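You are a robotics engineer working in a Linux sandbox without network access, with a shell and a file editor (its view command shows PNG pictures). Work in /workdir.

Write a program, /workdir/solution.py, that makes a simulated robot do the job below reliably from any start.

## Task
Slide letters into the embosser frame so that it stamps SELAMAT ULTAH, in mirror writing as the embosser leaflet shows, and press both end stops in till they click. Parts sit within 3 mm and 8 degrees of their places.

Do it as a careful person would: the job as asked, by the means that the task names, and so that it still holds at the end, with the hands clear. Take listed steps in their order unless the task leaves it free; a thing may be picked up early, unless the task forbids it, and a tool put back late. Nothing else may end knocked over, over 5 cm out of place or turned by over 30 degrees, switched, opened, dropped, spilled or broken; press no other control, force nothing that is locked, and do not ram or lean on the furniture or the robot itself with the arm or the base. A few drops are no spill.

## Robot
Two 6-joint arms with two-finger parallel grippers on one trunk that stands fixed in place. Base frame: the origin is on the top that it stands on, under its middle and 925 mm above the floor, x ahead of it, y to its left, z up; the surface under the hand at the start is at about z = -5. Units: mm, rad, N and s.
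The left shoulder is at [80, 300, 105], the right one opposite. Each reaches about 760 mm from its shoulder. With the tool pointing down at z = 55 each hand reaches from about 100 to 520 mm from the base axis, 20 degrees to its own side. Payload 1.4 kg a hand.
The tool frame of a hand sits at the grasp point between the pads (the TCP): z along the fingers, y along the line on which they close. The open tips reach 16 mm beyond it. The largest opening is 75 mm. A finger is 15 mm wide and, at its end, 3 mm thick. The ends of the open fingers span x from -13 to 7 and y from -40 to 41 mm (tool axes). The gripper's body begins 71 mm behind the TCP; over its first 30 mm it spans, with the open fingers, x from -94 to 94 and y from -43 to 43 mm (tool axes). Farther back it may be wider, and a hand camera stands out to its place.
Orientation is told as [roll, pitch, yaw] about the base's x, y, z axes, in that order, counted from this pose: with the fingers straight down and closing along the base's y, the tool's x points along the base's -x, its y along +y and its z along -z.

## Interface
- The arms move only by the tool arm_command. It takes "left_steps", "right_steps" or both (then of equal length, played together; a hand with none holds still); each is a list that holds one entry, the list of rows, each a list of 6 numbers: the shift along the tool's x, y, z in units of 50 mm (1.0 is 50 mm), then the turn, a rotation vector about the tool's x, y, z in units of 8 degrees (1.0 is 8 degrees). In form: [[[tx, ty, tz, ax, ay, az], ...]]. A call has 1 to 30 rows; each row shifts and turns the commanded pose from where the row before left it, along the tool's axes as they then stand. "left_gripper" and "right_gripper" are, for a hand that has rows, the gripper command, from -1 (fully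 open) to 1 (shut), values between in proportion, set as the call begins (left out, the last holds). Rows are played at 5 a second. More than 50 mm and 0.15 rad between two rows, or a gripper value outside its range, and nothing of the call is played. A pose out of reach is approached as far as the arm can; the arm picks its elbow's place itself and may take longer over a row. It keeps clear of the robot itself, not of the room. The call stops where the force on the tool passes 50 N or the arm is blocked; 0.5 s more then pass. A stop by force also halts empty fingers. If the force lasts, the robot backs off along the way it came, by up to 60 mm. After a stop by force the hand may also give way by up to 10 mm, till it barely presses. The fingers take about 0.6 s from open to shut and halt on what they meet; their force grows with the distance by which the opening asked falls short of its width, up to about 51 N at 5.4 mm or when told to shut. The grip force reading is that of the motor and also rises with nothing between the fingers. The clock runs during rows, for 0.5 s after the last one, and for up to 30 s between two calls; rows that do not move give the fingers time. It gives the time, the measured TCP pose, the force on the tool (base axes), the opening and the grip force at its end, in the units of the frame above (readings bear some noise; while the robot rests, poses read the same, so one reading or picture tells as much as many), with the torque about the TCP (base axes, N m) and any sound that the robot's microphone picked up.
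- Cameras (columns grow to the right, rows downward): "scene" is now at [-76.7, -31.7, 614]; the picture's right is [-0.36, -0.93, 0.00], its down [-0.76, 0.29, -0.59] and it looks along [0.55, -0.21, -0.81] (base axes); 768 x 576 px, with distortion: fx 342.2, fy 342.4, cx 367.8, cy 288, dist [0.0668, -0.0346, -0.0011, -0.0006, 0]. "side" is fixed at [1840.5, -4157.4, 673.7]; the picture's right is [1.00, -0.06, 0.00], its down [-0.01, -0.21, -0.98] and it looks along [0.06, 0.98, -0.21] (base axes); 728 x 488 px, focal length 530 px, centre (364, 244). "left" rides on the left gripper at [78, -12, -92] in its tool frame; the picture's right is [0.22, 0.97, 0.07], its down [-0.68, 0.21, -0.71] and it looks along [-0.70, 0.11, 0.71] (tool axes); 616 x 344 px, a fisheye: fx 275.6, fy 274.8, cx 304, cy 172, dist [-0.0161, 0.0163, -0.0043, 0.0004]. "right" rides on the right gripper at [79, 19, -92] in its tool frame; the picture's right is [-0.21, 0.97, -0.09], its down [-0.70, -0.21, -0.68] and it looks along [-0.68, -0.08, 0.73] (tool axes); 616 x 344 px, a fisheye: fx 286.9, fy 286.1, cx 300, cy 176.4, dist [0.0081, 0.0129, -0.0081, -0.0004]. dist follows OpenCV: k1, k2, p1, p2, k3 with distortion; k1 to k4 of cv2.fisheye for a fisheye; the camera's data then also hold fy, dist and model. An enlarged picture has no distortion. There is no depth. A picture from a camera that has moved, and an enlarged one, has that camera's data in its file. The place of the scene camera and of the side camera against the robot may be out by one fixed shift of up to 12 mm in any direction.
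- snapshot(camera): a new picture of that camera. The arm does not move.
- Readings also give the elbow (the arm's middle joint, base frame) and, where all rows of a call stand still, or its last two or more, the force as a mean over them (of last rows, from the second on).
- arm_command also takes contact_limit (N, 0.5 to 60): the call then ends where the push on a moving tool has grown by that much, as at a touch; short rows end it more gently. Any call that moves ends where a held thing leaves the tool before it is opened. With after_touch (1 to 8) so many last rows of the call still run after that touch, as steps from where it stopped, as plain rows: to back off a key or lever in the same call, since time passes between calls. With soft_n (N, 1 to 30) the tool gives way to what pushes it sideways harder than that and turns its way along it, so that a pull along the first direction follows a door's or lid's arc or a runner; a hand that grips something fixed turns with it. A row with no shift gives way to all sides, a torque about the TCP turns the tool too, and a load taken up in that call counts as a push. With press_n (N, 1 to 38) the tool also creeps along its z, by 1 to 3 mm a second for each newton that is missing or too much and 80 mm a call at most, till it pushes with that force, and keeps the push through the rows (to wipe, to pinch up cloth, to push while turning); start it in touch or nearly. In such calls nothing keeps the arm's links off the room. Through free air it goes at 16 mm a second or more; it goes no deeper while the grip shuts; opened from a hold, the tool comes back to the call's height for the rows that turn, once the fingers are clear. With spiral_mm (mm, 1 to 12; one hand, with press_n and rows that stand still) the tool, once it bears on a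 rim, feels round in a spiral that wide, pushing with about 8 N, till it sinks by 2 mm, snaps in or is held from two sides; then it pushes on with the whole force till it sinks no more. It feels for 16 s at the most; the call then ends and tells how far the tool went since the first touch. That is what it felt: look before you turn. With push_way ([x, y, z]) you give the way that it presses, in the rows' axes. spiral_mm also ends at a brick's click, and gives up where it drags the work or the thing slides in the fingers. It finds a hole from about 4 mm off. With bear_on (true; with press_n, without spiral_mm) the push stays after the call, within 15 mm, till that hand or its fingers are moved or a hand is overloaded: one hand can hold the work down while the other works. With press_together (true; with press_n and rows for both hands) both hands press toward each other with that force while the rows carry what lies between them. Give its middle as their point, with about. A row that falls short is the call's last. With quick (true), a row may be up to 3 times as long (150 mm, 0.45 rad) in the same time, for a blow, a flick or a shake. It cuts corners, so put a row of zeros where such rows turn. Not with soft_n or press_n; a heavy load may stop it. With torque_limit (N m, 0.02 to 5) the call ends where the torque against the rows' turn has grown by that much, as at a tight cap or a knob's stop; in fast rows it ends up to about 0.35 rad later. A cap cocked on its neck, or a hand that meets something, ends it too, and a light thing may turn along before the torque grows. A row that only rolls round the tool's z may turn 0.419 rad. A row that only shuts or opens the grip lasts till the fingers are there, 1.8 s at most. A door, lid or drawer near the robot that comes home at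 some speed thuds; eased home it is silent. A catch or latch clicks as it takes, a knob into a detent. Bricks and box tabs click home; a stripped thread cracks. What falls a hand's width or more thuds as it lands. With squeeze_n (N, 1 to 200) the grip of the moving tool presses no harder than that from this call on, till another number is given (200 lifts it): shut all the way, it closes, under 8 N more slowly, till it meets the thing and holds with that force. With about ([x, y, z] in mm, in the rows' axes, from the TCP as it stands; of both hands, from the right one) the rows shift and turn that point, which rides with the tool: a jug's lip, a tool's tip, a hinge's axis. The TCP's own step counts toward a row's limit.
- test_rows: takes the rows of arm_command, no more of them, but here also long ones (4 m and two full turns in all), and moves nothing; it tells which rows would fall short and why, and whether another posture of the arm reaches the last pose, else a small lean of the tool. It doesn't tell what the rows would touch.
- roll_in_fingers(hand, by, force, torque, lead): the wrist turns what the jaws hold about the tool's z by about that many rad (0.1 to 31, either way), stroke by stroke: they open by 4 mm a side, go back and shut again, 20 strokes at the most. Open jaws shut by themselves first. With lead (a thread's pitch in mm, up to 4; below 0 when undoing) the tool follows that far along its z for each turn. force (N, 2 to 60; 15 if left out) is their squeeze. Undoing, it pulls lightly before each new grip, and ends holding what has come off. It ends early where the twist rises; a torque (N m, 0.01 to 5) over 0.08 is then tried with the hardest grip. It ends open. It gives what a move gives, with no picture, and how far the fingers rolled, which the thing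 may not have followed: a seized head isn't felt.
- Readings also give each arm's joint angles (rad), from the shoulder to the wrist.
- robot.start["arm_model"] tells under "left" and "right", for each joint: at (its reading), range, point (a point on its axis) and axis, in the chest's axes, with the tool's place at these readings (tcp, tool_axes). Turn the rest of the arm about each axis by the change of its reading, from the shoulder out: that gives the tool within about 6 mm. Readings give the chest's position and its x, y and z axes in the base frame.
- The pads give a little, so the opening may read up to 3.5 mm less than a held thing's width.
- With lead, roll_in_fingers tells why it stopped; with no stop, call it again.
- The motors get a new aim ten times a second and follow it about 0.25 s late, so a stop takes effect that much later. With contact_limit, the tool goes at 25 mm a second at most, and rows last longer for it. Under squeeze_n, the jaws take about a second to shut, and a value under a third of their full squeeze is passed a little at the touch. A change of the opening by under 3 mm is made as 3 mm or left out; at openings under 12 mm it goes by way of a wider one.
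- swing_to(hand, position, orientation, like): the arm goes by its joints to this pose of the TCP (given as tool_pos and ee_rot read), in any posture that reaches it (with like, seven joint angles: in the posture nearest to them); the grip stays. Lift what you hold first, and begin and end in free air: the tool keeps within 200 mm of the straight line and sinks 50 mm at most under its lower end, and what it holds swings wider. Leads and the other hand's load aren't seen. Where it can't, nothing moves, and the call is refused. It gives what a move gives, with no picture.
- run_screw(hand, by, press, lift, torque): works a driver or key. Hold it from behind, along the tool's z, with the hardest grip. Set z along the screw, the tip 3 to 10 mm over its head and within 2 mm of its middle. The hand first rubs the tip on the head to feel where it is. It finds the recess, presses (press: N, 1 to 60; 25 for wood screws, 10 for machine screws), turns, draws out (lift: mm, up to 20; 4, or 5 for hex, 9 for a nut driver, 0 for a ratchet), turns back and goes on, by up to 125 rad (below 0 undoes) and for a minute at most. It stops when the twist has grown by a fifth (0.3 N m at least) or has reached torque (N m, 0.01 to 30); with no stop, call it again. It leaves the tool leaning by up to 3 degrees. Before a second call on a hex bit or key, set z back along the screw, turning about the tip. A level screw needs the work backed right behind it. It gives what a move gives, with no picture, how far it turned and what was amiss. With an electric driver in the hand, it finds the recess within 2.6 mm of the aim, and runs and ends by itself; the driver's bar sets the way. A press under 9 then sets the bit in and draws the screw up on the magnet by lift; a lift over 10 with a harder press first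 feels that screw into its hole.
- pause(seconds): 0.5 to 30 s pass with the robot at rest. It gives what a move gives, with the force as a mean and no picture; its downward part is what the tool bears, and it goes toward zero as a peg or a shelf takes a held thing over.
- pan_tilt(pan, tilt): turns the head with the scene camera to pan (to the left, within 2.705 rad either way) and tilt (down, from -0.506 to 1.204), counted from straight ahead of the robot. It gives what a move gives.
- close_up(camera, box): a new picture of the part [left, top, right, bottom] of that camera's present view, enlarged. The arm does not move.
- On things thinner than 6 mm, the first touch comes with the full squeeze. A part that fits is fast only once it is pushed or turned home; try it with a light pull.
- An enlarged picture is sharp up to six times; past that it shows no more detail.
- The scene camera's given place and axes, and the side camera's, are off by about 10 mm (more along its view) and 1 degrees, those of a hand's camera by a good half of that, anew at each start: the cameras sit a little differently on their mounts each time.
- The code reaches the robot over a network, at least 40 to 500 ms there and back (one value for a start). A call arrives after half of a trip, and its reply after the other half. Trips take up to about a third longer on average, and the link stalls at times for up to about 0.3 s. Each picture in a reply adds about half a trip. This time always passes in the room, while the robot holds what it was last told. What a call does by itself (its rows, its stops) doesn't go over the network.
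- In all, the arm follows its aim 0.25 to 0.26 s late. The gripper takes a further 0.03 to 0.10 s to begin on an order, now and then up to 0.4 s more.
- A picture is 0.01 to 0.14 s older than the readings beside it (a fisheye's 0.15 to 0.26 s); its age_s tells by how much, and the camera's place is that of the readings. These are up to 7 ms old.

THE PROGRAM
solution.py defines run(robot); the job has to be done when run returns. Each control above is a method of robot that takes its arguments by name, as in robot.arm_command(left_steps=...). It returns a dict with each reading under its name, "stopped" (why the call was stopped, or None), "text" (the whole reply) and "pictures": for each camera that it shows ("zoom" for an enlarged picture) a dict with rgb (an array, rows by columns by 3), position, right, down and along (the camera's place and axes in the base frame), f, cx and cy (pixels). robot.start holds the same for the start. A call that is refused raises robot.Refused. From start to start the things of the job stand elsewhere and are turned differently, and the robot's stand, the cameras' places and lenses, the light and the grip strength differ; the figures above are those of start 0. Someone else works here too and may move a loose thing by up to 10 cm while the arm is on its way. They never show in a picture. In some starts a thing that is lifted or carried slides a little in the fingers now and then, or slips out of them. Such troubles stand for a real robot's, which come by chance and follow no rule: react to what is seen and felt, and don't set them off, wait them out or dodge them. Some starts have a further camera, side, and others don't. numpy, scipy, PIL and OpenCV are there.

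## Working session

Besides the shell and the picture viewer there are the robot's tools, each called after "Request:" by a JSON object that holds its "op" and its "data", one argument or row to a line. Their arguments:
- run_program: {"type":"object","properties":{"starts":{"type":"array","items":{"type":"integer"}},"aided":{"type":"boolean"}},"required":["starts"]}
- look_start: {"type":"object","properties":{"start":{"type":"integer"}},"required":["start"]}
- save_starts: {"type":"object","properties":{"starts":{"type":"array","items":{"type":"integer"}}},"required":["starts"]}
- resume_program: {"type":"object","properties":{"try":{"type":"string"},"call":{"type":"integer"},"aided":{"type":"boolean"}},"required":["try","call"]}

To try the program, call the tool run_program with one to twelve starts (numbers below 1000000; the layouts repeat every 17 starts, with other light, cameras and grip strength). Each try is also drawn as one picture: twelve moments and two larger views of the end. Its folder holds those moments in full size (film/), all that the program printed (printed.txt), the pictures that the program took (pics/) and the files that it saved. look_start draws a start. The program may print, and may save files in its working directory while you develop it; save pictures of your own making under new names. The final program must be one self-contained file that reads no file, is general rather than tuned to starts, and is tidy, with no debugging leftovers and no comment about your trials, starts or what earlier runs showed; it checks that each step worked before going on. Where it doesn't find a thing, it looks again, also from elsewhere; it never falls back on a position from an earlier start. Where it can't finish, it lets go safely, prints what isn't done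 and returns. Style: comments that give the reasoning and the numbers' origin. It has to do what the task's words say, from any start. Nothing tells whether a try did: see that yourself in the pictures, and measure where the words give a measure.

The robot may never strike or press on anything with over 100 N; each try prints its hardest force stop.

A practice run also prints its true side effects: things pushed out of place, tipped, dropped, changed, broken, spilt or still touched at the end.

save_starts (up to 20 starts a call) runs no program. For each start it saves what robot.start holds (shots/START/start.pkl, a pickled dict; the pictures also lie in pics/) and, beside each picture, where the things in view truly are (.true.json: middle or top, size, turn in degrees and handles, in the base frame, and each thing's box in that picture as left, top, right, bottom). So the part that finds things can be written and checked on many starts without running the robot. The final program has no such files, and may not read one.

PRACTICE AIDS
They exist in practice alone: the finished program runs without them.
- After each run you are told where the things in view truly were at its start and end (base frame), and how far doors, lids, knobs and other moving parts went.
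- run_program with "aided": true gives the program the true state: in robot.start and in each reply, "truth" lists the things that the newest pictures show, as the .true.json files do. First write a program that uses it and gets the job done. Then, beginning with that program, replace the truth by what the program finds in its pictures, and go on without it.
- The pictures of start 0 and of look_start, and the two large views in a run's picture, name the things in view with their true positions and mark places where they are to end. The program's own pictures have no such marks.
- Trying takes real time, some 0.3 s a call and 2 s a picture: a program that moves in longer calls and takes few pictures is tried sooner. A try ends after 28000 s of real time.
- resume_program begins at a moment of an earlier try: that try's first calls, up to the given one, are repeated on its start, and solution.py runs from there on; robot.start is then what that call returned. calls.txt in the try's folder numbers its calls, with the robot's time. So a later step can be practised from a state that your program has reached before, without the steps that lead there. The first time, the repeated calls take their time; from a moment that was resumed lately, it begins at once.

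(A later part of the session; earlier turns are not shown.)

```bash
cd /workdir/dev && cat src/p5_parts.py src/p6_plan.py
```

```text
# ---------------------------------------------------------------------------------------------
# Finding the loose parts
# ---------------------------------------------------------------------------------------------

class Part:
    def __init__(self, kind, pose, board):
        self.kind, self.pose, self.solid = kind, pose, board.solids[kind]
        self.size = body_of(kind) * board.scale

    @property
    def middle(self):
        return apply(self.pose, [0, 0, self.size[Z] / 2])

    @property
    def upright(self):
        return self.pose[Z, Z] > 0.9


def resting_poses(kind, board):
    """The ways in which a part can lie on a level face, upright first, each with its middle over
    the origin, and with the yaw after which it looks the same again."""
    solid = board.solids[kind]
    if kind == STOP:
        turns = [(np.eye(4), np.pi), (turn(Y, np.pi / 2), np.pi), (turn(X, np.pi / 2), np.pi)]
    else:
        # On its front or back, a tile rests on the rim of its foot and the top edge of its body.
        rim, height = ((TILE_FOOT - TILE_BODY) * board.scale)[1:] * [0.5, -1]
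        turns = [(np.eye(4), np.pi), (turn(Y, np.pi / 2), 2 * np.pi),
                 (turn(X, np.pi / 2 + np.arctan2(rim, height)), 2 * np.pi)]
    poses = []
    for turned, period in turns:
        pose = turned @ shift(z=-body_of(kind)[Z] * board.scale[Z] / 2)
        poses.append((shift(z=-apply(pose, solid.corners)[:, Z].min()) @ pose, period))
    return poses


def spot_parts(picture, board, known, on_table):
    """The places at which a wide picture shows something of a part's size, other than the known
    parts: on the board, and if asked on the table round it."""
    camera, cell, board_colour = picture.camera, 2.0, picture.arm.board_colour
    things = [(board.holder, board.seat)] + [(part.solid, part.pose) for part in known]
    hidden = picture.behind_hand() | picture.cover([(solid, inv(camera) @ pose) for solid, pose in things], 4)
    reach = np.arange(-300, 301, cell)
    points = level_table(camera[X, 3] + reach, camera[Y, 3] + reach, board.top + TILE_BODY[Z] * board.scale[Z] / 2)
    colours, shown = picture.colours(points, hidden)
    rays = points - place_of(camera)
    beyond = board.beyond_edge(points + rays * (board.top - points[..., 2:]) / rays[..., 2:])
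    # The blue field ends 8 mm inside the board's edge.
    odd = ~is_blue(colours, board_colour) & (beyond < -11)
    # Against rim and table a part is a small patch with sharp edges, less warm in colour than they are.
    red, blue = tints(colours, board_colour)
    warmth = cv2.blur((2 * red - blue).astype(np.float32), (2, 2))
    disc = cv2.getStructuringElement(cv2.MORPH_ELLIPSE, (23, 23))
    sharp = cv2.dilate(cv2.morphologyEx(warmth, cv2.MORPH_GRADIENT, np.ones((3, 3))), np.ones((9, 9))) > 0.2
    patch = (cv2.morphologyEx(warmth, cv2.MORPH_BLACKHAT, disc) > 0.13) & sharp | is_teal(colours, board_colour)
    odd |= (patch & (beyond >= -11) & (beyond < (130 if on_table else 25)) & ~is_blue(colours, board_colour)
            & (colours[..., 1] > 0.8 * board_colour[1]) & (apply(inv(board.leaflet), points)[..., Y] < -15)
            & (points[..., X] > picture.arm.base[X] + 50))      # ahead of the arms' base plates
    odd = cv2.morphologyEx((odd & shown).astype(np.float32), cv2.MORPH_OPEN, np.ones((3, 3)))
    # Flatter than 30 degrees, a view tells too little of where a thing is.
    density = cv2.GaussianBlur(odd, (0, 0), 8 / cell) * (unit(rays)[..., Z] < -0.5)
    places = []
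    while density.max() > 0.45:
        places.append(points[np.unravel_index(density.argmax(), density.shape)])
        density[length(points - places[-1]) < 26] = 0
    return places


def edge_maps(picture, shrink, hidden):
    """For each of twelve directions, how surely an edge runs across it near each pixel of the
    picture made smaller. What is hidden counts as half sure."""
    small = cv2.resize(picture.root, None, fx=shrink, fy=shrink, interpolation=cv2.INTER_AREA)
    along_x, along_y = (cv2.Sobel(small, cv2.CV_32F, *order) / 8 for order in ((1, 0), (0, 1)))
    whole = np.sqrt((along_x ** 2 + along_y ** 2).sum(2)) + 1e-6
    hidden = cv2.resize(hidden, small.shape[1::-1], interpolation=cv2.INTER_NEAREST)
    maps = []
    for angle in np.arange(12) * np.pi / 12:
        slope = length(along_x * np.cos(angle) + along_y * np.sin(angle))
        sure = slope ** 2 / (slope ** 2 + SURE_SLOPE ** 2) * (slope / whole) ** 10
        maps.append(cv2.GaussianBlur(np.where(hidden, 0.3, sure).astype(np.float32), (0, 0), 0.6))
    return maps


def likely_poses(picture, board, kind, place, hidden):
    """The few resting poses near a place whose edges match the picture best."""
    view = inv(picture.camera)
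    # At 1.5 pixels a mm, steps of 10 degrees leave no edge more than two pixels off.
    shrink = min(1.0, 1.5 * apply(view, place)[Z] / picture.focal)
    maps = [np.pad(each, 30, constant_values=0.3) for each in edge_maps(picture, shrink, hidden)]
    half, span = TILE_BODY[Z] * board.scale[Z] / 2, np.arange(-22, 23)
    found = []
    for number, (rest, period) in enumerate(resting_poses(kind, board)):
        for yaw in np.arange(0, period - 0.01, 10 * DEG):
            edges = Edges(picture, board.solids[kind], view @ shift(*place) @ shift(z=-half) @ turn(Z, yaw) @ rest)
            ways = (np.arctan2(edges.normals[:, 1], edges.normals[:, 0]) / np.pi * 12).round().astype(int) % 12
            corners = ((edges.pixels + 0.5) * shrink).astype(int) + 30 + span[0]
            score = sum((maps[way][v:v + len(span), u:u + len(span)] for way, (u, v) in zip(ways, corners)),
                        np.zeros((len(span), len(span)))) / (len(ways) + 10)
            v, u = np.unravel_index(score.argmax(), score.shape)
            middle = picture.pixels(apply(view, place)) + span[[u, v]] / shrink
            floor = board.floor(picture.on_level(middle, board.top + half))
            x, y, _ = picture.on_level(middle, floor + half)
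            found.append((score.max(), number, shift(x, y, floor) @ turn(Z, yaw) @ rest))
    found.sort(key=lambda each: -each[0])
    upright = next(each for each in found if each[1] == 0)
    return [upright[2]] + [each[2] for each in found[:4] if each is not upright]


def fit_resting(picture, solid, pose, hidden, reach):
    """As fit, for a part that rests on something level, in base axes."""
    camera = picture.camera
    fitted, share = fit(picture, solid, inv(camera) @ pose, hidden, [3, 3, 2.5, 0.005, 0.005, 0.15], reach,
                        inv(camera) @ shift(*place_of(pose)))
    return camera @ fitted, share


def read_letter(picture, board, pose, hidden, quarter_turns=range(4)):
    """Which letter an upright tile bears, the pose with that letter's way up, and how well it matches."""
    view = inv(picture.camera)
    across = np.linspace(-9, 9, 37) * board.scale[X]
    face = picture.pixels(apply(view @ pose, level_table(across, across, TILE_BODY[Z] * board.scale[Z])))
    shown = picture.inside(face) & (read(hidden, face) == 0)
    # Green parts the brown strokes from the cream face even where gloss makes them pale.
    green = read(picture.rgb, face)[..., 1][shown]
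    if shown.mean() < 0.6:
        return BLANK, pose, 0.0
    dark = -np.log(np.clip(green, *np.percentile(green, [15, 75])) + 4)
    found = []
    for letter, quarters in itertools.product(STROKES, quarter_turns):
        turned = pose @ turn(Z, quarters * np.pi / 2)
        strokes = read(picture.cover([(board.solids[letter], view @ turned)], 0, only=DARK), face)[shown]
        match = unit(strokes - strokes.mean()) @ unit(dark - dark.mean())
        found.append((letter, turned, match))
    return max(found, key=lambda each: each[2])


def identify(picture, board, place):
    """The part that a close-up shows near a place, or None."""
    hidden = picture.behind_hand()
    near = np.arange(-10.0, 11)
    colours, shown = picture.colours(level_table(near, near, 0.0) + place, hidden)
    kind = STOP if (is_teal(colours, picture.arm.board_colour) & shown).sum() > 0.3 * shown.sum() else BLANK
    fits = [fit_resting(picture, board.solids[kind], pose, hidden, 1.5)
            for pose in likely_poses(picture, board, kind, place, hidden)]
    if kind == BLANK:
        letter, pose, match = read_letter(picture, board, fits[0][0], hidden)
        if match > 0.35:
            pose, share = fit_resting(picture, board.solids[letter], pose, hidden, 1.5)
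            again, _, match = read_letter(picture, board, pose, hidden)
            if again == letter and match > 0.68 and share > 0.4:
                return Part(letter, pose, board)
    # The sides of a stop are nearly alike, and one that is still on the board has hardly tumbled.
    favour = 0.1 * (board.beyond_edge(place) < 0)
    pose, share = max(fits, key=lambda each: each[1] + favour * each[0][Z, Z])
    part = Part(kind, pose, board)
    # A few edges of anything would fit a plain block, so all of it has to be in view, and in its colour.
    whole = picture.inside(picture.pixels(apply(inv(picture.camera) @ pose, part.solid.corners))).all()
    colours, shown = picture.colours(level_table(near, near, 0.0) * 0.7 + part.middle, hidden)
    cream = (colours[..., 0] > 0.5 * picture.arm.board_colour[0]) & ~is_blue(colours, picture.arm.board_colour)
    if share > 0.55 and whole and (kind == STOP or not part.upright and (cream & shown).mean() > 0.55):
        return part
    return None


def still_lying(picture, board, part):
    """A lying part as a close-up shows it, if it is still as it was. The flat view from a tilted
    hand will do for that, but often not to tell on which side the part lies."""
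    if part.upright:
        return None
    view = inv(picture.camera)
    pose, share = locate(picture, part.solid, view @ part.pose, picture.behind_hand(), [3, 3, 2, 0.005, 0.005, 0.1],
                         view @ shift(*part.middle))
    return Part(part.kind, picture.camera @ pose, board) if share > 0.6 else None


# ---------------------------------------------------------------------------------------------
# Planning
#
# A grip is the tool's pose in a part's axes. To go into the frame a part is held across the
# channel, with the fingertips just above the lips. Where no arm can take a part that way and
# also reach the frame, it is first put down elsewhere, turned as needed, or stood up.
# ---------------------------------------------------------------------------------------------

HOVER = 25.0                    # a grasp begins and ends this far above the part, where the camera sees all of it
GRIP_HEIGHT = 11.0              # of the fingertips on an upright part, nominal: 4 mm above the channel's lips
OPENING_MARGIN = 11.0           # the fingers open this much wider than a part
# The hand is a cone of about 45 degrees round its fingertips, which limits its tilt.
MAX_TILT = 35 * DEG

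# tool is the pose at which the part is grasped; release is where to put it down, if not in the frame.
Plan = namedtuple("Plan", "cost part arm tool grip release", defaults=[None] * 5)


def hand_points(gap):
    """Points on the hand's outside in tool axes, and the extra margin that each should keep."""
    lines = []
    for side in (-1, 1):
        tip, middle, root = ([np.array([x, side * (gap / 2 + outer), z]) for x in (back, front)]
                             for z, back, front, _, outer in FINGER)
        # A finger's back runs out to the rim of the gripper's body.
        lines += [tuple(tip), *zip(tip, middle), *zip(middle, root), (tip[0], np.array([-94, side * gap / 2, -60]))]
    fingers = np.vstack([sample_lines(lines, 7.0)[0], *lines[::6]])
    # The gripper's body as the task gives it; behind that the camera's bracket and the wrist.
    body = np.vstack([np.stack(grid(np.linspace(-94, 94, 9), np.linspace(-43, 43, 5), [-71.0]), 1),
                      np.stack(grid([-94.0, 110], [-50.0, 0, 50], [-105.0, -135]), 1),
                      np.stack(grid([-90.0, 0], [-45.0, 45], [-210.0]), 1)])
    return np.vstack([fingers, body]), np.r_[np.zeros(len(fingers)), np.full(len(body), 5.0)]


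def box(pose, x, y, z):
    """An obstacle that spans these ranges in a pose's axes, as its middle's pose and half its size."""
    ranges = np.array([x, y, z], float)
    return pose @ shift(*ranges.mean(1)), np.abs(np.diff(ranges)[:, 0]) / 2


def width_in(part, grip):
    return np.abs(grip[:3, Y]) @ part.size


def grips_for(part, closings, tilts, height):
    """Grips that close along each of these directions of the part, with the hand tilted toward its
    camera by each of these angles and the fingers' lowest corner at this height above the floor."""
    # Toward a tile's letter, the fingers keep off the rims of its foot when it lies on its side.
    aim = np.array([0, 0, part.size[Z] * (0.5 if part.kind == STOP else 0.65)])
    tips = np.array([(x, 0, FINGER[0][0]) for x in FINGER[0][1:3]])
    grips = []
    for closing, tilt in itertools.product(closings, tilts):
        up = unit(part.pose[Z, :3] - (part.pose[Z, :3] @ closing) * closing)
        grip = np.eye(4)
        grip[:3, :3] = np.stack([np.cross(closing, -up), closing, -up], 1)
        grip = grip @ turn(Y, -tilt)
        grip[:3, 3] = aim - apply(grip, PAD_MIDDLE)
        grip[:3, 3] += up * (height + (part.solid.corners @ up).min() - (apply(grip, tips) @ up).min())
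        grips.append(grip)
    return np.array(grips)


class Planner:
    def __init__(self, board, arms, loose):
        self.board, self.arms, self.loose = board, arms, loose
        self.failed = []        # plans that didn't work out

    def obstacles(self, arm, without):
        board, world = self.board, np.eye(4)
        (frame_x, frame_y), (holder_x, holder_y) = FRAME_HALF * board.scale[X], HOLDER_HALF * board.scale[X]
        boxes = [box(world, (-2000, 2000), (-2000, 2000), (-500, board.table)),
                 box(board.middle, (-board.half[X], board.half[X]), (-board.half[Y], board.half[Y]), (-100, 0)),
                 box(board.seat, (-holder_x, holder_x), (-holder_y, holder_y), (-100, HOLDER_TOP * board.scale[Z])),
                 box(board.seat, (-frame_x, frame_x), (-frame_y, frame_y), (-100, FILLED_TOP * board.scale[Z])),
                 box(board.leaflet, (-330, 330), (0, 300), (-50, 330)),
                 box(world, (-100, 65), (-65, 65), (-100, 700))]        # the scene camera's post
        for other in self.arms:
            base = shift(*(other.base + other.errors[6:9])[:2])
            boxes.append(box(base, (-100, 40), (-110, 110), (-100, 20)))
            # The other arm is parked, with its hand in front of its base; the robot keeps 25 mm off it.
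            boxes.append(box(base, (-100, 50), (-50, 50), (-100, 150)) if other is arm
                         else box(base, (-200, 270), (-90, 90), (80, 600)))
            # Bottles and boxes may stand beyond the board's ends, outside the arms' own lanes.
            side = np.sign(other.base[Y])
            end = max(side * board.middle[Y, 3] + board.half[X] + 75, 380)
            boxes.append(box(world, (-2000, 2000), (side * end, side * 2000), (-100, 400)))
        for part in self.loose:
            if part is not without:
                low, high = part.solid.corners.min(0), part.solid.corners.max(0)
                boxes.append(box(part.pose, *zip(low, high)))
        return boxes

    def distance(self, arm, points, without=None):
        """From points to the nearest obstacle."""
        return np.min([(np.abs((points - place_of(pose)) @ pose[:3, :3]) - half).max(-1)
                       for pose, half in self.obstacles(arm, without)], 0)

    def clearance(self, arm, tools, gap, without=None):
        points, margins = hand_points(gap)
        return (self.distance(arm, apply(tools, points), without) - margins).min(-1)

    def cost(self, arm, tools, gap, without=None, lifted=False):
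        """How awkward it is to come down to these tool poses; infinite where it can't be done."""
        hovers = shift(z=HOVER) @ tools
        leeway = np.minimum(arm.leeway(tools), arm.leeway(hovers))
        clear = np.zeros(leeway.shape)
        clear[leeway > 0] = self.clearance(arm, (hovers if lifted else tools)[leeway > 0], gap, without)
        cost = 10 * np.maximum(0.2 - leeway, 0) + 0.5 * np.maximum(5 - clear, 0)
        return np.where((leeway > 0) & (clear > 1), cost, np.inf)

    def frame_grips(self, part, places):
        """For each arm, the grips on an upright part with which it reaches these poses in the frame:
        as they are at the grasp, as they count at the frame, and their costs."""
        tilts = np.arange(-8, 29, 4) * DEG
        grips = grips_for(part, [np.eye(3)[Y], -np.eye(3)[Y]], tilts, GRIP_HEIGHT * self.board.scale[Z])
        # At 12 degrees the wrist is right above the part, so a push doesn't bend it aside; with
        # less, the camera has a steeper view of the frame.
        tilt_cost = np.tile(((tilts - 4 * DEG) / (16 * DEG)) ** 2, 2)
        for arm in self.arms:
            tools = np.array(places)[:, None] @ grips
            costs = self.cost(arm, tools, part.size[Y], lifted=True).max(0)
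            # The joints need some leeway to press, and the gripper's body has to clear the set letters.
            good = (costs < 1.0) & (tools[..., Z, Z] < -np.cos(32 * DEG)).all(0)
            for yaw in (0, np.pi) if part.kind in SAME_HALF_TURNED else (0,):
                yield arm, turn(Z, yaw) @ grips[good], grips[good], (costs + tilt_cost)[good]

    def direct(self, part, places):
        """The best way to take a part straight to these poses in the frame."""
        best = Plan(np.inf)
        for arm, at_grasp, grips, costs in self.frame_grips(part, places) if part.upright else ():
            tools = part.pose @ at_grasp
            costs = costs + self.cost(arm, tools, part.size[Y] + OPENING_MARGIN, part) + self.reluctance(arm, tools)
            if costs.min(initial=np.inf) < best.cost:
                best = Plan(costs.min(), part, arm, tools[costs.argmin()], grips[costs.argmin()])
        return best

    def reluctance(self, arm, tools):
        """A cost for grasps like those that have failed, and a small one for leaving the arm's
        present posture, so that equal plans don't take turns."""
        hovers = arm.joints_for(shift(z=HOVER) @ tools)
        failures = sum(np.abs(hovers - arm.joints_for(shift(z=HOVER) @ plan.tool)).max(-1) < 0.25
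                       for plan in self.failed if plan.arm is arm)
        return 3 * failures + 0.7 * np.minimum(np.abs(hovers - arm.joints).max(-1) / 0.3, 1)

    def free_spots(self, part):
        """Some places on the board with room round them, the nearer to the robot's midline the better."""
        board = self.board
        x, y = grid(*(np.arange(45 - half, half - 45, 10) for half in board.half))
        spots = apply(board.middle, np.stack([x, y, 0 * x], 1))
        room = (np.abs(apply(inv(board.seat), spots)[:, :2]) - HOLDER_HALF * board.scale[X]).max(1)
        for other in self.loose:
            if other is not part:
                room = np.minimum(room, length(spots - place_of(other.pose)) - 15)
        merit = np.minimum(room, 45) - 0.12 * length(spots[:, :2] - [300, 0]) - 100 * (room < 24)
        chosen = []
        for _ in range(10):
            chosen.append(spots[merit.argmax()])
            merit[length(spots - chosen[-1]) < 45] = -np.inf
        return np.array(chosen)

    @staticmethod
    def loose_grips(part, tilts):
        """Grips on any two opposite faces of a part that stand about upright."""
        closings = [way for way in (*np.eye(3), *-np.eye(3)) if abs(part.pose[Z, :3] @ way) < 0.35]
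        return grips_for(part, closings, tilts, part.size[Z] / 2 if part.upright else 6.0)

    def raising_grips(self, part):
        """The grips with which a lying part can be stood up: tilted as far as can be toward its top."""
        grips = self.loose_grips(part, [-MAX_TILT, MAX_TILT])
        return grips[(np.abs(grips[:, Z, Y]) < 0.5) & (grips[:, Z, Z] < -0.2)]

    def indirect(self, part, places):
        """The best way to put a part down so that it is a step nearer to going into the frame."""
        spots = shift(*self.free_spots(part).T)[:, None] @ turn(Z, np.arange(0, 360, 20) * DEG)
        spots = spots.reshape(-1, 4, 4)
        standing = Part(part.kind, np.eye(4), self.board)
        gap = part.size.max() + OPENING_MARGIN

        def resting(turned):
            middle = apply(turned, [0, 0, part.size[Z] / 2])
            return spots @ shift(*-middle[:2], -apply(turned, part.solid.corners)[:, Z].min()) @ turned

        def next_cost(poses, choices):
            costs = [(extra + self.cost(arm, poses[:, None] @ grips, gap, part)).min(1, initial=np.inf)
                     for arm, grips, _, extra in choices]
            # Where no next step is in reach, coming nearer to the middle is a step too.
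            return np.minimum(np.min(costs, 0), 8 + length(place_of(poses)[:, :2] - [300, 0]) / 50)

        to_frame = next_cost(spots, self.frame_grips(standing, places))
        grips = self.loose_grips(part, np.linspace(-MAX_TILT, MAX_TILT, 11))
        if part.upright:
            options = [(grips, lambda _: spots, to_frame)]
        else:
            def raised(grip):
                # Tilted as far the other way, the hand leaves it within 35 degrees of upright,
                # from where it falls onto its foot.
                tilt = np.arctan2(grip[Z, X], -grip[Z, Z])
                return resting(grip @ turn(Y, np.sign(tilt) * MAX_TILT - tilt) @ inv(grip))

            lying, raising = resting(part.pose), self.raising_grips(part)
            options = [(raising, raised, to_frame),
                       (grips, lambda _: lying, 14 + next_cost(lying, [(arm, raising, None, 0) for arm in self.arms]))]
        best = Plan(np.inf)
        for arm, (grips, releases_for, later) in itertools.product(self.arms, options):
            tools = part.pose @ grips
            gaps = [width_in(part, grip) + OPENING_MARGIN for grip in grips]
            picks = np.array([self.cost(arm, tool[None], opening, part)[0] for tool, opening in zip(tools, gaps)])
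            picks += self.reluctance(arm, tools) + 4 * (1 + tools[:, Z, Z]) + np.abs(grips[:, Z, Y])
            for k in np.argsort(picks)[:12]:
                if picks[k] + later.min() < best.cost:
                    releases = releases_for(grips[k])
                    costs = picks[k] + self.cost(arm, releases @ grips[k], gaps[k], part) + later
                    if costs.min() < best.cost:
                        best = Plan(costs.min(), part, arm, tools[k], grips[k], releases[costs.argmin()])
        return best

    def pusher(self, start, end):
        """The arm, and the tool's pose from the point of touch, for the shut fingers to push along
        the x of two poses from one to the other. Only their tips may touch, as a tile that is
        pushed high up tips and jams."""
        yaws, leans, rolls = grid(np.arange(0, 360, 30) * DEG, np.arange(0, 29, 4) * DEG, np.arange(-8, 25, 8) * DEG)
        tools = turn(X, rolls) @ turn(Y, -leans) @ turn(Z, yaws) @ FINGERS_DOWN
        tips, shanks = (apply(tools, [(x, y, z) for x in (back, front) for y in (-outer, outer)])
                        for z, back, front, _, outer in FINGER[:2])
        lead = tips[..., X].max(1)
        touching = tips[..., X] > lead[:, None] - 0.5
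        touch = (tips * touching[..., None]).sum(1) / touching.sum(1)[:, None]
        lowest = tips[..., Z].min(1)
        tools = shift(-lead, -touch[:, Y], -lowest) @ tools
        good = (shanks[..., X].max(1) < lead - 0.8) & (tools[:, Z, Z] < -np.cos(30 * DEG))
        tools, own_cost = tools[good], (0.3 * (touch[:, Z] - lowest) + 5 * (1 + tools[:, Z, Z]))[good]
        costs = np.array([self.cost(arm, np.array([start, end])[:, None] @ tools, 0, lifted=True).max(0) + own_cost
                          + 0.3 * np.abs(arm.joints_for(start @ tools) - arm.joints).max(1)
                          + length(place_of(arm.tool) - place_of(start)) / 300 for arm in self.arms])
        which, best = np.unravel_index(costs.argmin(), costs.shape)
        if np.isinf(costs.min()):
            raise Trouble("no arm reaches along the channel")
        return self.arms[which], tools[best]

    def route(self, arm, goal):
        """A path for the joints to a goal, with the hand and what it holds above the filled frame."""
        board = self.board
        # A held part hangs up to 12 mm under the fingertips; 14 mm more allow for the arm's lag.
        height = board.top + FILLED_TOP * board.scale[Z] + 26
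        points = hand_points(arm.gap)[0]
        share = np.linspace(0, 1, 25)[:, None]
        routes = []
        # Folding the arm on the way keeps the hand off the leaflet; stretching it, off the robot.
        for fold in (0, 0.15, -0.15, 0.3, -0.3, 0.5):
            path = arm.joints + share * (goal - arm.joints) + 4 * share * (1 - share) * fold * np.array([0, -1, 1.3, -0.3, 0, 0])
            for _ in range(4):
                # Leaning the shoulder back lifts the hand without taking any joint nearer to its end.
                tools = arm.true_pose(path)
                low = np.maximum(height - apply(tools, points)[..., Z].min(1), 0)
                path[:, 1] -= low / np.maximum(length(place_of(tools) - arm.base), 150)
            path = np.clip(path, JOINT_LOW, JOINT_HIGH)
            routes.append((min(self.clearance(arm, arm.true_pose(path[2:-2]), arm.gap).min(), 12), path))
            if routes[-1][0] >= 12:
                break
        path = np.vstack([arm.joints, max(routes, key=lambda each: each[0])[1], goal])
        # Rows of at most 30 mm and 0.12 rad, shorter at both ends so that the soft arm doesn't overshoot.
        tools = arm.true_pose(path)
        steps = np.array([to_step(step) for step in inv(tools[:-1]) @ tools[1:]])
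        rows = np.r_[0, np.cumsum(np.maximum(length(steps[:, :3]) / 30, length(steps[:, 3:]) / 0.12)
                                  * np.r_[2, np.ones(len(steps) - 2), 2] + 1e-6)]
        marks = np.linspace(0, rows[-1], int(rows[-1]) + 2)[1:]
        return list(np.stack([np.interp(marks, rows, joint) for joint in path.T], 1))
```

```bash
cd /workdir/dev && cat src/p7_job.py src/p8_set.py
```

```text
# ---------------------------------------------------------------------------------------------
# Fetching parts
# ---------------------------------------------------------------------------------------------

# Tool poses for the right arm, mirrored for the left, as x, y, z, yaw and tilt in degrees. They lie
# between the arms' lanes, which is free at any start, and vary each joint enough to calibrate it.
SURVEY = [(300, -250, 130, -40, 0), (370, -200, 110, 30, 10), (300, -150, 130, 115, 0), (340, -50, 110, 80, 18),
          (250, -50, 130, 35, 0), (370, -80, 115, -10, 12)]
PARKED = (215, -300, 128, 0, 0)


def posture(arm, x, y, z, yaw, tilt):
    side = -np.sign(arm.base[Y])
    pose = shift(x, side * y, z) @ turn(Z, side * yaw * DEG) @ FINGERS_DOWN @ turn(Y, -tilt * DEG)
    return np.clip(arm.solve(pose), JOINT_LOW, JOINT_HIGH)


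def survey(arm, raised):
    """Calibrates an arm's camera, takes it over the board, raised by so much, and parks it. Returns the pictures."""
    arm.find_command()
    mounted = arm.calibrate_mount()
    pictures = [arm.look_around()]
    for view in (*np.add(SURVEY, [0, 0, raised, 0, 0]), PARKED):
        goal = posture(arm, *view)
        arm.follow(list(np.linspace(arm.joints, goal, int(np.abs(goal - arm.joints).max() / 0.11) + 2)[1:]), rest=2)
        mounted = mounted or arm.calibrate_mount()
        pictures.append(arm.look_around())
    if not mounted:
        raise Trouble(f"the {arm.name} camera doesn't show its fingers")
    return pictures


class Bench:
    """Keeps track of the loose parts and fetches them. One arm works at a time; the other is parked."""

    def __init__(self, board, arms):
        self.board, self.arms, self.loose = board, arms, []
        self.planner = Planner(board, arms, self.loose)
        self.working, self.searches = None, 0
        self.latest = self.carried = None       # plans: the one last made, and that of what the hand holds

    def travel(self, arm, joints):
        if self.working is not arm:
            self.park()
        self.working, joints = arm, np.clip(joints, JOINT_LOW, JOINT_HIGH)
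        step = to_step(inv(arm.tool) @ arm.true_pose(joints))
        if length(step[:3]) < 20 and length(step[3:]) < 0.25:
            arm.move(arm.true_pose(joints))
        else:
            arm.follow(self.planner.route(arm, joints), rest=2)

    def park(self):
        if self.working:
            self.travel(self.working, posture(self.working, *PARKED))
        self.working = None

    def step_aside(self, arm):
        """Raises and turns a hand a little, for another view of what is under it."""
        tools = shift(z=10) @ arm.tool @ turn(Z, np.array([0.4, -0.4, 0]))
        good = (arm.leeway(tools) > 0) & (self.planner.clearance(arm, tools, arm.gap) > 8)
        arm.move(tools[good.argmax() if good.any() else -1], rest=2)

    def note(self, part):
        """Enters a part just seen, in place of whatever was believed to be there."""
        self.loose[:] = [other for other in self.loose if length(other.middle - part.middle) > 15] + [part]

    def forget(self, part):
        self.loose[:] = [other for other in self.loose if other is not part]

    def scan(self, arm, on_table):
        """Identifies all that is new in the view of a hand."""
        wide = arm.look_around()
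        eye, new = place_of(wide.camera), []
        for place in spot_parts(wide, self.board, self.loose, on_table)[:14]:
            if all(length(np.cross(part.middle - eye, unit(place - eye))) > 18 for part in new):
                part = identify(arm.look_at(place, 100), self.board, place)
                if part:
                    new.append(part)
                    self.note(part)

    def view_of(self, point, yaw):
        """The nearer arm, and a posture in which its camera looks down on a point, turned by about
        this yaw from the arm's heading."""
        arm = min(self.arms, key=lambda each: length(point - each.base))
        heading = np.arctan2(*(point - arm.base)[1::-1])
        radii, heights, yaws, tilts = grid(np.arange(180, 560, 30), [100, 128], yaw * np.array([0, 0.5, 1]),
                                           np.arange(0, 31, 10) * DEG)
        tools = (shift(*arm.base[:2]) @ turn(Z, heading) @ shift(radii, 0, heights) @ turn(Z, yaws)
                 @ FINGERS_DOWN @ turn(Y, -tilts))
        # The best view is 15 degrees ahead of the tool's z, well clear of the fingers.
        rays = unit(apply(inv(tools), point) - place_of(arm.mount))
        costs = (length(rays - [-0.26, 0, 0.97]) + 0.3 * np.abs(yaws - yaw) + 0.5 * tilts - heights / 500
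                 + 10 * (arm.leeway(tools) < 0) + np.maximum(15 - self.planner.clearance(arm, tools, arm.gap), 0))
        return arm, arm.joints_for(tools[costs.argmin()])

    def search(self, wanted):
        """Looks the board over until the wanted parts are known. Each search looks from other sides
        than the last. The first takes in all of the board, the others also the table round it."""
        yaw, spread = ((0.0, 0.55), (0.0, 1.05), (1.3, 0.9), (-1.3, 0.9))[self.searches % 4]
        views = [(x, y * spread) for k, x in enumerate((0.8, 0.27, -0.27, -0.8)) for y in ((-1, 1), (1, -1))[k % 2]]
        if self.working and self.working.base[Y] > 0:
            views.reverse()
        self.searches += 1
        for view in views:
            known = Counter(part.kind for part in self.loose)
            if self.searches > 1 and sum((Counter(wanted) - known).values()) <= known[BLANK]:
                return
            arm, joints = self.view_of(apply(self.board.middle, [*(view * self.board.half), 0]), yaw)
            self.travel(arm, joints)
            self.scan(arm, on_table=self.searches > 1)

    def plan(self, kind, places):
        """The next move toward having a part of this kind at these poses in the frame."""
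        while self.searches < 10:
            # A tile on its side may be the missing letter.
            for sought in (kind,) if kind == STOP else (kind, BLANK):
                parts = [part for part in self.loose if part.kind == sought]
                best = min([self.planner.direct(part, places) for part in parts] + [Plan(np.inf)], key=lambda plan: plan.cost)
                if best.cost > 4:
                    for plan in (self.planner.indirect(part, places) for part in parts):
                        best = plan if plan.cost + 3 * (best.release is None) < best.cost else best
                if best.arm:
                    return best
            self.loose[:] = [part for part in self.loose if part.kind not in (kind, BLANK)]
            self.search([kind])
        raise Trouble(f"no {kind} is to be found within reach")

    def fetch(self, kind, places):
        """Picks up a part so that it can go to these poses. Returns the plan by which it is held."""
        seen = None
        for _ in range(20):
            plan = self.latest = self.plan(kind, places)
            arm, hover = plan.arm, shift(z=HOVER) @ plan.tool
            step = to_step(inv(arm.tool) @ hover)
            if plan.part is not seen or length(step[:3]) > 15 or length(step[3:]) > 0.2:
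                # The part may have been moved since it was seen, so the grasp is planned anew on a last look.
                self.travel(arm, arm.joints_for(hover))
                arm.set_gap(width_in(plan.part, plan.grip) + OPENING_MARGIN)
                seen = self.look_again(arm, plan.part)
                if not seen:
                    self.planner.failed.append(plan)
                continue
            seen = None
            plan = self.pick(plan)
            if plan.release is None:
                return plan
            self.put_down(plan)
        raise Trouble(f"the {kind} can't be brought into a grip for the frame")

    def look_again(self, arm, part):
        """Replaces what is believed of a part by what is seen in its place. Returns that, if anything."""
        self.forget(part)
        picture = arm.look_at(part.middle, 100)
        seen = still_lying(picture, self.board, part) or identify(picture, self.board, part.middle)
        if seen:
            self.note(seen)
        else:
            self.scan(arm, on_table=True)
        return seen

    def pick(self, plan):
        """Grasps and lifts a part. Returns the plan with the grip as it came out."""
        arm, width = plan.arm, width_in(plan.part, plan.grip)
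        hover = shift(z=HOVER) @ plan.tool
        if length(place_of(arm.tool) - place_of(hover)) > 4:
            arm.move(hover)
        arm.settle(plan.tool, 2.0, 1.0)
        # The closing fingers centre and square the part, so only a miss along the pads remains.
        miss = from_step(to_step(inv(plan.tool) @ arm.tool) * [1, 0, 1, 0, 1, 0])
        self.forget(plan.part)
        self.carried = plan._replace(tool=plan.tool @ miss, grip=plan.grip @ miss)
        arm.set_gap(0)
        arm.rise(HOVER)
        if not width - 5 < arm.gap < width + 4:
            raise Trouble(f"the fingers hold {arm.gap:.1f} mm, not the {plan.part.kind}'s {width:.1f}")
        return self.carried

    @staticmethod
    def in_hand(picture, plan, sunk=-1.0):
        """The grip in which a part is truly held, or None if it isn't seen near the planned one.
        It can only slide and turn along the pads. Its lowest sunk mm may be hidden."""
        tool = inv(plan.arm.mount)
        # The pads give by 0.6 mm each.
        held = plan.part.solid.above(sunk).among([(fingers_solid(width_in(plan.part, plan.grip) + 1.2), plan.grip)])
        pose, share = locate(picture, held, tool @ inv(plan.grip), None, [2, 0.5, 2, 0.015, 0.03, 0.015],
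                             tool @ shift(*PAD_MIDDLE))
        return inv(pose) @ tool if share > 0.4 else None

    def release(self):
        plan, self.carried = self.carried, None
        plan.arm.let_go(plan.arm.gap + OPENING_MARGIN)
        plan.arm.rise(HOVER)

    def put_down(self, plan):
        arm, corners = plan.arm, plan.part.solid.corners
        tool = plan.release @ plan.grip
        self.travel(arm, arm.joints_for(shift(z=HOVER) @ tool))
        grip = self.in_hand(arm.look(FINGERTIPS, 0.35), plan)
        held = inv(plan.grip if grip is None else grip)
        tool = shift(z=apply(plan.release, corners)[:, Z].min() - apply(tool @ held, corners)[:, Z].min()) @ tool
        arm.move(tool, speed=60, free=False)
        self.release()
        self.look_again(arm, Part(plan.part.kind, tool @ held, self.board))

    def take_back(self, plan):
        """Takes a part from where the fingers have left it, and puts it down where it came from."""
        self.travel(plan.arm, plan.arm.joints_for(shift(z=HOVER) @ plan.tool))
        plan.arm.set_gap(width_in(plan.part, plan.grip) + OPENING_MARGIN)
        self.put_down(self.pick(plan))

    def recover(self):
        """After a trouble: frees the working hand, puts what it still holds back, and looks round."""
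        arm, plan = self.working, self.carried
        if arm is None:
            return
        if self.latest:
            self.planner.failed.append(self.latest)
        arm.find_command()
        if apply(arm.tool, FINGERTIPS)[Z] < self.board.top + FILLED_TOP * self.board.scale[Z] + 15:
            arm.rise(HOVER)
        if plan and arm.holding:
            self.put_down(plan if plan.release is not None else plan._replace(release=plan.tool @ inv(plan.grip)))
        self.carried = None
        self.scan(arm, on_table=True)


# ---------------------------------------------------------------------------------------------
# Setting the parts in the frame
# ---------------------------------------------------------------------------------------------

# Leaning like this, a part dips its near left corner about 3 mm into the pocket before its
# underside meets the far rim or a lip.
LEAN = turn(Y, -7 * DEG) @ turn(X, 10 * DEG)


class Slot:
    """A part's way along a channel, from the pocket to its home, as poses in the frame's axes."""

    def __init__(self, board, row, number, kind):
        self.kind, self.solid = kind, board.solids[kind]
        self.pocket = board.in_channel(row, ROW_START[row] + POCKET[X] / 2)
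        self.home = self.pocket if kind == STOP else board.in_channel(row, ROW_END[row] - TILE_BODY[X] * (number + 0.5))
        self.way = (self.home - self.pocket)[X, 3]
        self.short = self.way       # how much of that way the part still has to go

    @property
    def now(self):
        return self.home @ shift(-self.short)


class Setter:
    """Puts parts into the frame. The frame has 2 mm of play in its seat and each posture bends an
    arm differently, so it is sighted anew for each step."""

    def __init__(self, arms):
        self.arms, self.filled = arms, []
        self.board = self.bench = None

    def get_bearings(self):
        """Finds the board, the frame and the loose parts, and calibrates the arms on them."""
        if self.bench:
            self.bench.park()
        for raised in (0, 25, 50):
            try:
                self.board = Board([picture for arm in self.arms for picture in survey(arm, raised)], self.arms)
                break
            except Trouble as trouble:
                print(f"Looking again: {trouble}.")
        else:
            raise Trouble("the embosser frame isn't to be found")
        self.bench = Bench(self.board, self.arms)
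        self.bench.search([])

    def withdraw(self):
        """Puts down whatever is held and takes the hands clear."""
        for _ in range(3 if self.bench else 0):
            try:
                if self.bench.carried or not all(arm.command_known for arm in self.arms):
                    self.bench.recover()
                self.bench.park()
                return
            except Trouble as trouble:
                print(f"On withdrawing: {trouble}.")

    @property
    def depth(self):
        return CHANNEL_DEPTH * self.board.scale[Z]

    # Looking

    def find_frame(self, picture, solid, pose):
        """The frame's pose as a picture shows it, past the set parts and one more at this pose;
        None if it isn't seen."""
        board, view = self.board, inv(picture.camera)
        # Letters have play in their channels and only hide; an end stop sits tight and counts as part of the frame.
        letters = [(slot.solid, view @ board.frame @ slot.home) for slot in self.filled if slot.kind != STOP]
        stops = [(TEAL, apply(slot.home, slot.solid.corners)) for slot in self.filled if slot.kind == STOP]
        hidden = picture.behind_hand() | picture.cover([(solid, view @ pose), *letters], picture.focal / 50)
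        frame, share = locate(picture, frame_solid(board.scale, stops), view @ board.frame, hidden,
                              [3, 3, 2, 0.006, 0.006, 0.008])
        return picture.camera @ frame if share > 0.6 else None

    def find_in_channel(self, picture, frame, slot):
        """How far short of its home a part stands on the channel's floor; None if it isn't seen there."""
        view = inv(picture.camera) @ frame @ slot.now
        upper = slot.solid.above(self.depth + 1).among([(other.solid, inv(slot.now) @ other.home) for other in self.filled
                                                        if length(place_of(other.home - slot.now)) < 60])
        (pose, share), (_, on_rim) = (locate(picture, upper, view @ shift(z=z), picture.behind_hand(),
                                             [3, 1, 1, 0.02, 0.02, 0.05]) for z in (0, self.depth))
        # The way to the part's top is seen far better than its distance, which the floor gives.
        top = np.array([0, 0, body_of(slot.kind)[Z] * self.board.scale[Z]])
        eye, seen = place_of(inv(view)), apply(inv(view) @ pose, top)
        x, y, _ = eye + (seen - eye) * (top - eye)[Z] / (seen - eye)[Z]
        level = (seen - top)[Z] < 0.6 * self.depth and length(to_step(inv(view) @ pose)[3:]) < 7 * DEG
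        within = abs(y) < 2 and -4 < slot.short - x < slot.way + 4
        return slot.short - x if level and within and share > max(0.45, on_rim - 0.1) else None

    def sight_held(self, plan, sunk=-1.0):
        """The frame's pose, and the grip as it is now: a part may slide in the fingers."""
        picture = plan.arm.look([0, 0, 35], 0.5)
        grip = self.bench.in_hand(picture, plan, sunk) if plan.arm.holding else None
        if grip is None:
            raise Trouble(f"the {plan.part.kind} isn't in the fingers as it was grasped")
        frame = self.find_frame(picture, plan.part.solid, picture.tool @ inv(grip))
        if frame is None:
            raise Trouble("the frame isn't seen in its place")
        return frame, grip

    def sight_part(self, arm, slot):
        """Notes where a part stands in its channel, and returns the frame's pose."""
        for again in range(3):
            if again:
                self.bench.step_aside(arm)
            picture = arm.look_at(apply(self.board.frame @ slot.now, [0, 0, 10]), 150)
            frame = self.find_frame(picture, slot.solid, self.board.frame @ slot.now)
            short = None if frame is None else self.find_in_channel(picture, frame, slot)
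            if short is not None:
                slot.short = short
                return frame
        raise Trouble(f"the {slot.kind} isn't seen standing in the channel")

    # Handling

    def drop_in(self, plan, pocket):
        """Stands the held part in a pocket. The arm can't hit half a millimetre, so the part is
        dipped in leaning, drawn into the pocket's near left corner, and righted as it goes down.
        Returns the plan by which it could be taken back."""
        arm, depth = plan.arm, self.depth
        # It comes down 4 mm to the left, clear of the letter beside an end stop's pocket.
        above = pocket @ shift(-4, 4, depth + 7) @ LEAN
        self.bench.travel(arm, arm.joints_for(shift(z=16) @ self.board.frame @ above @ plan.grip))
        frame, grip = self.sight_held(plan)

        def tool(x, y, z, lean=np.eye(4), force=(0, 0, 0)):
            return arm.pressing(frame @ pocket @ shift(x, y, z) @ lean @ grip, frame[:3, :3] @ force)

        for _ in range(5):
            arm.move(frame @ above @ grip, speed=50)
            frame, grip = self.sight_held(plan)
            # Its middle is about level with the rim at the touch; 3 mm more make sure of that.
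            arm.move(tool(4, 4, depth + 6, LEAN), tool(4, 4, depth - 3, LEAN), speed=30, free=False)
            touch = (inv(frame @ pocket) @ arm.tool @ inv(grip))[Z, 3]
            # The whole board slides from about 5 N on, so these pushes stay well under that.
            arm.move(tool(-1, 2, touch, LEAN, (-1.5, -0.5, -0.3)), tool(-1, 0, touch, LEAN, (-1, -1.5, -0.3)),
                     tool(-1, 0, touch - 3.5, force=(-0.7, -0.7, -0.3)), tool(0, 0, 0, force=(-0.3, -0.3, -3)),
                     tool(0, 0, 0, force=(0, 0, -1)), speed=30, free=False)
            frame, grip = self.sight_held(plan, sunk=depth + 1)
            held = place_of(inv(frame @ pocket) @ arm.tool @ inv(grip))
            ray = unit(place_of(inv(frame @ pocket) @ arm.tool @ arm.mount) - held)
            # Its distance from the camera is less sure than the way to it, and counts half.
            height = (held - 0.5 * (held @ ray) * ray)[Z]
            if abs(held[X]) < 5 and abs(held[Y]) < 1.8 and height < 0.58 * depth or arm.heard_click:
                back = plan._replace(tool=arm.tool, grip=grip, release=plan.tool @ inv(plan.grip))
                self.bench.release()
                return back
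            arm.rise(4.0)
        raise Trouble(f"the {plan.part.kind} doesn't go into the pocket")

    def slide(self, slot):
        """Pushes a tile home with the shut fingertips. Held in the fingers it would wedge under
        the lips, as the soft wrist gives way."""
        behind = slot.home @ shift(-TILE_BODY[X] * self.board.scale[X] / 2, 0, self.depth + 4)

        def tool(short, up=0.0):
            return frame @ behind @ shift(-short, 0, up) @ pusher

        for _ in range(4):
            frame = self.board.frame
            arm, pusher = self.bench.planner.pusher(frame @ behind @ shift(-slot.short - 8), frame @ behind)
            self.bench.travel(arm, arm.joints_for(tool(slot.short + 8, HOVER)))
            arm.set_gap(0)
            frame = self.sight_part(arm, slot)
            arm.move(tool(slot.short + 8, HOVER / 2), rest=0, free=False)
            arm.settle(tool(slot.short + 7), 3.0, 1.5)
            # In stages, so that a tile that sticks is noticed before the board is dragged along.
            for goal in np.linspace(slot.short, 0, int(abs(slot.short) / 25) + 2)[1:]:
                arm.move(tool(goal), speed=60, rest=0, free=False)
                slot.short = min(slot.short, -(inv(frame @ behind) @ arm.tool @ inv(pusher))[X, 3])
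                if slot.short > goal + 8:
                    break
            arm.move(arm.pressing(tool(slot.short), 1.5 * frame[:3, X]), speed=30, free=False)
            arm.move(tool(slot.short + 6), tool(slot.short + 10, HOVER), speed=60, free=False)
            self.sight_part(arm, slot)
            if slot.short < 1.3:
                return
        raise Trouble(f"the {slot.kind} sticks {slot.short:.0f} mm short of its place")

    def press(self, plan, slot):
        """Presses the end stop that stands in its pocket home with the shut fingertips, till it clicks."""
        arm = plan.arm
        self.bench.travel(arm, arm.joints_for(shift(z=HOVER) @ plan.tool))
        arm.set_gap(0)
        stop = self.sight_part(arm, slot) @ slot.home
        tool = stop @ plan.grip
        corner = min(apply(tool, [(x, 0, FINGER[0][0]) for x in FINGER[0][1:3]]), key=lambda point: point[Z])
        tool = shift(*apply(stop, [0, 0, plan.part.size[Z]]) - corner) @ tool
        arm.settle(shift(z=6) @ tool, 2.0, 2.0)
        arm.move(shift(z=-1) @ tool, speed=30, free=False)
        touch = arm.tool
        # Push fits take up to about 25 N; the robot stops at 50. An easy one clicks as it is dropped in.
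        for force in (12, 22, 32, 42):
            arm.move(arm.pressing(touch, [0, 0, -force]), speed=50, rest=2, free=False)
            if arm.heard_click:
                break
        arm.move(touch, shift(z=HOVER) @ touch, speed=60, free=False)
        if not arm.heard_click:
            raise Trouble("the end stop doesn't click")

    def fill(self, slot):
        """Brings a part home, taking up after each trouble from where things then stand."""
        back, failures = None, 0
        self.bench.planner.failed.clear()
        for attempt in range(9):
            try:
                if attempt:
                    self.bench.recover()
                if attempt in (4, 7):
                    self.get_bearings()
                if back and failures > 1 and slot.short > slot.way - 5:
                    # Twice it has neither left the pocket nor clicked, so it doesn't stand in there properly.
                    plan, back = back, None
                    self.bench.take_back(plan)
                if not back:
                    pocket = self.board.frame @ slot.pocket
                    plan = self.bench.fetch(slot.kind, [pocket, pocket @ LEAN])
                    plan.arm.heard_click, slot.short = False, slot.way
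                    back, failures = self.drop_in(plan, slot.pocket), 0
                if slot.kind == STOP:
                    self.press(back, slot)
                else:
                    self.slide(slot)
                self.filled.append(slot)
                return
            except Trouble as trouble:
                print(f"Trying again: {trouble}.")
                failures += 1
        raise Trouble(f"the {slot.kind} can't be set")


def run(robot):
    setter = Setter([Arm(robot, name) for name in ("right", "left")])
    steps = [(row, number, kind) for row, word in enumerate(ROWS) for number, kind in enumerate((*word, STOP))]
    try:
        setter.get_bearings()
        for step in steps:
            setter.fill(Slot(setter.board, *step))
    except Trouble as trouble:
        print(f"Giving up: {trouble}.")
    setter.withdraw()
    missing = [f"{kind} of {ROWS[row]}" for row, _, kind in steps[len(setter.filled):]]
    print("Not done: " + ", ".join(missing) if missing else "All letters are set and both end stops have clicked.")
```

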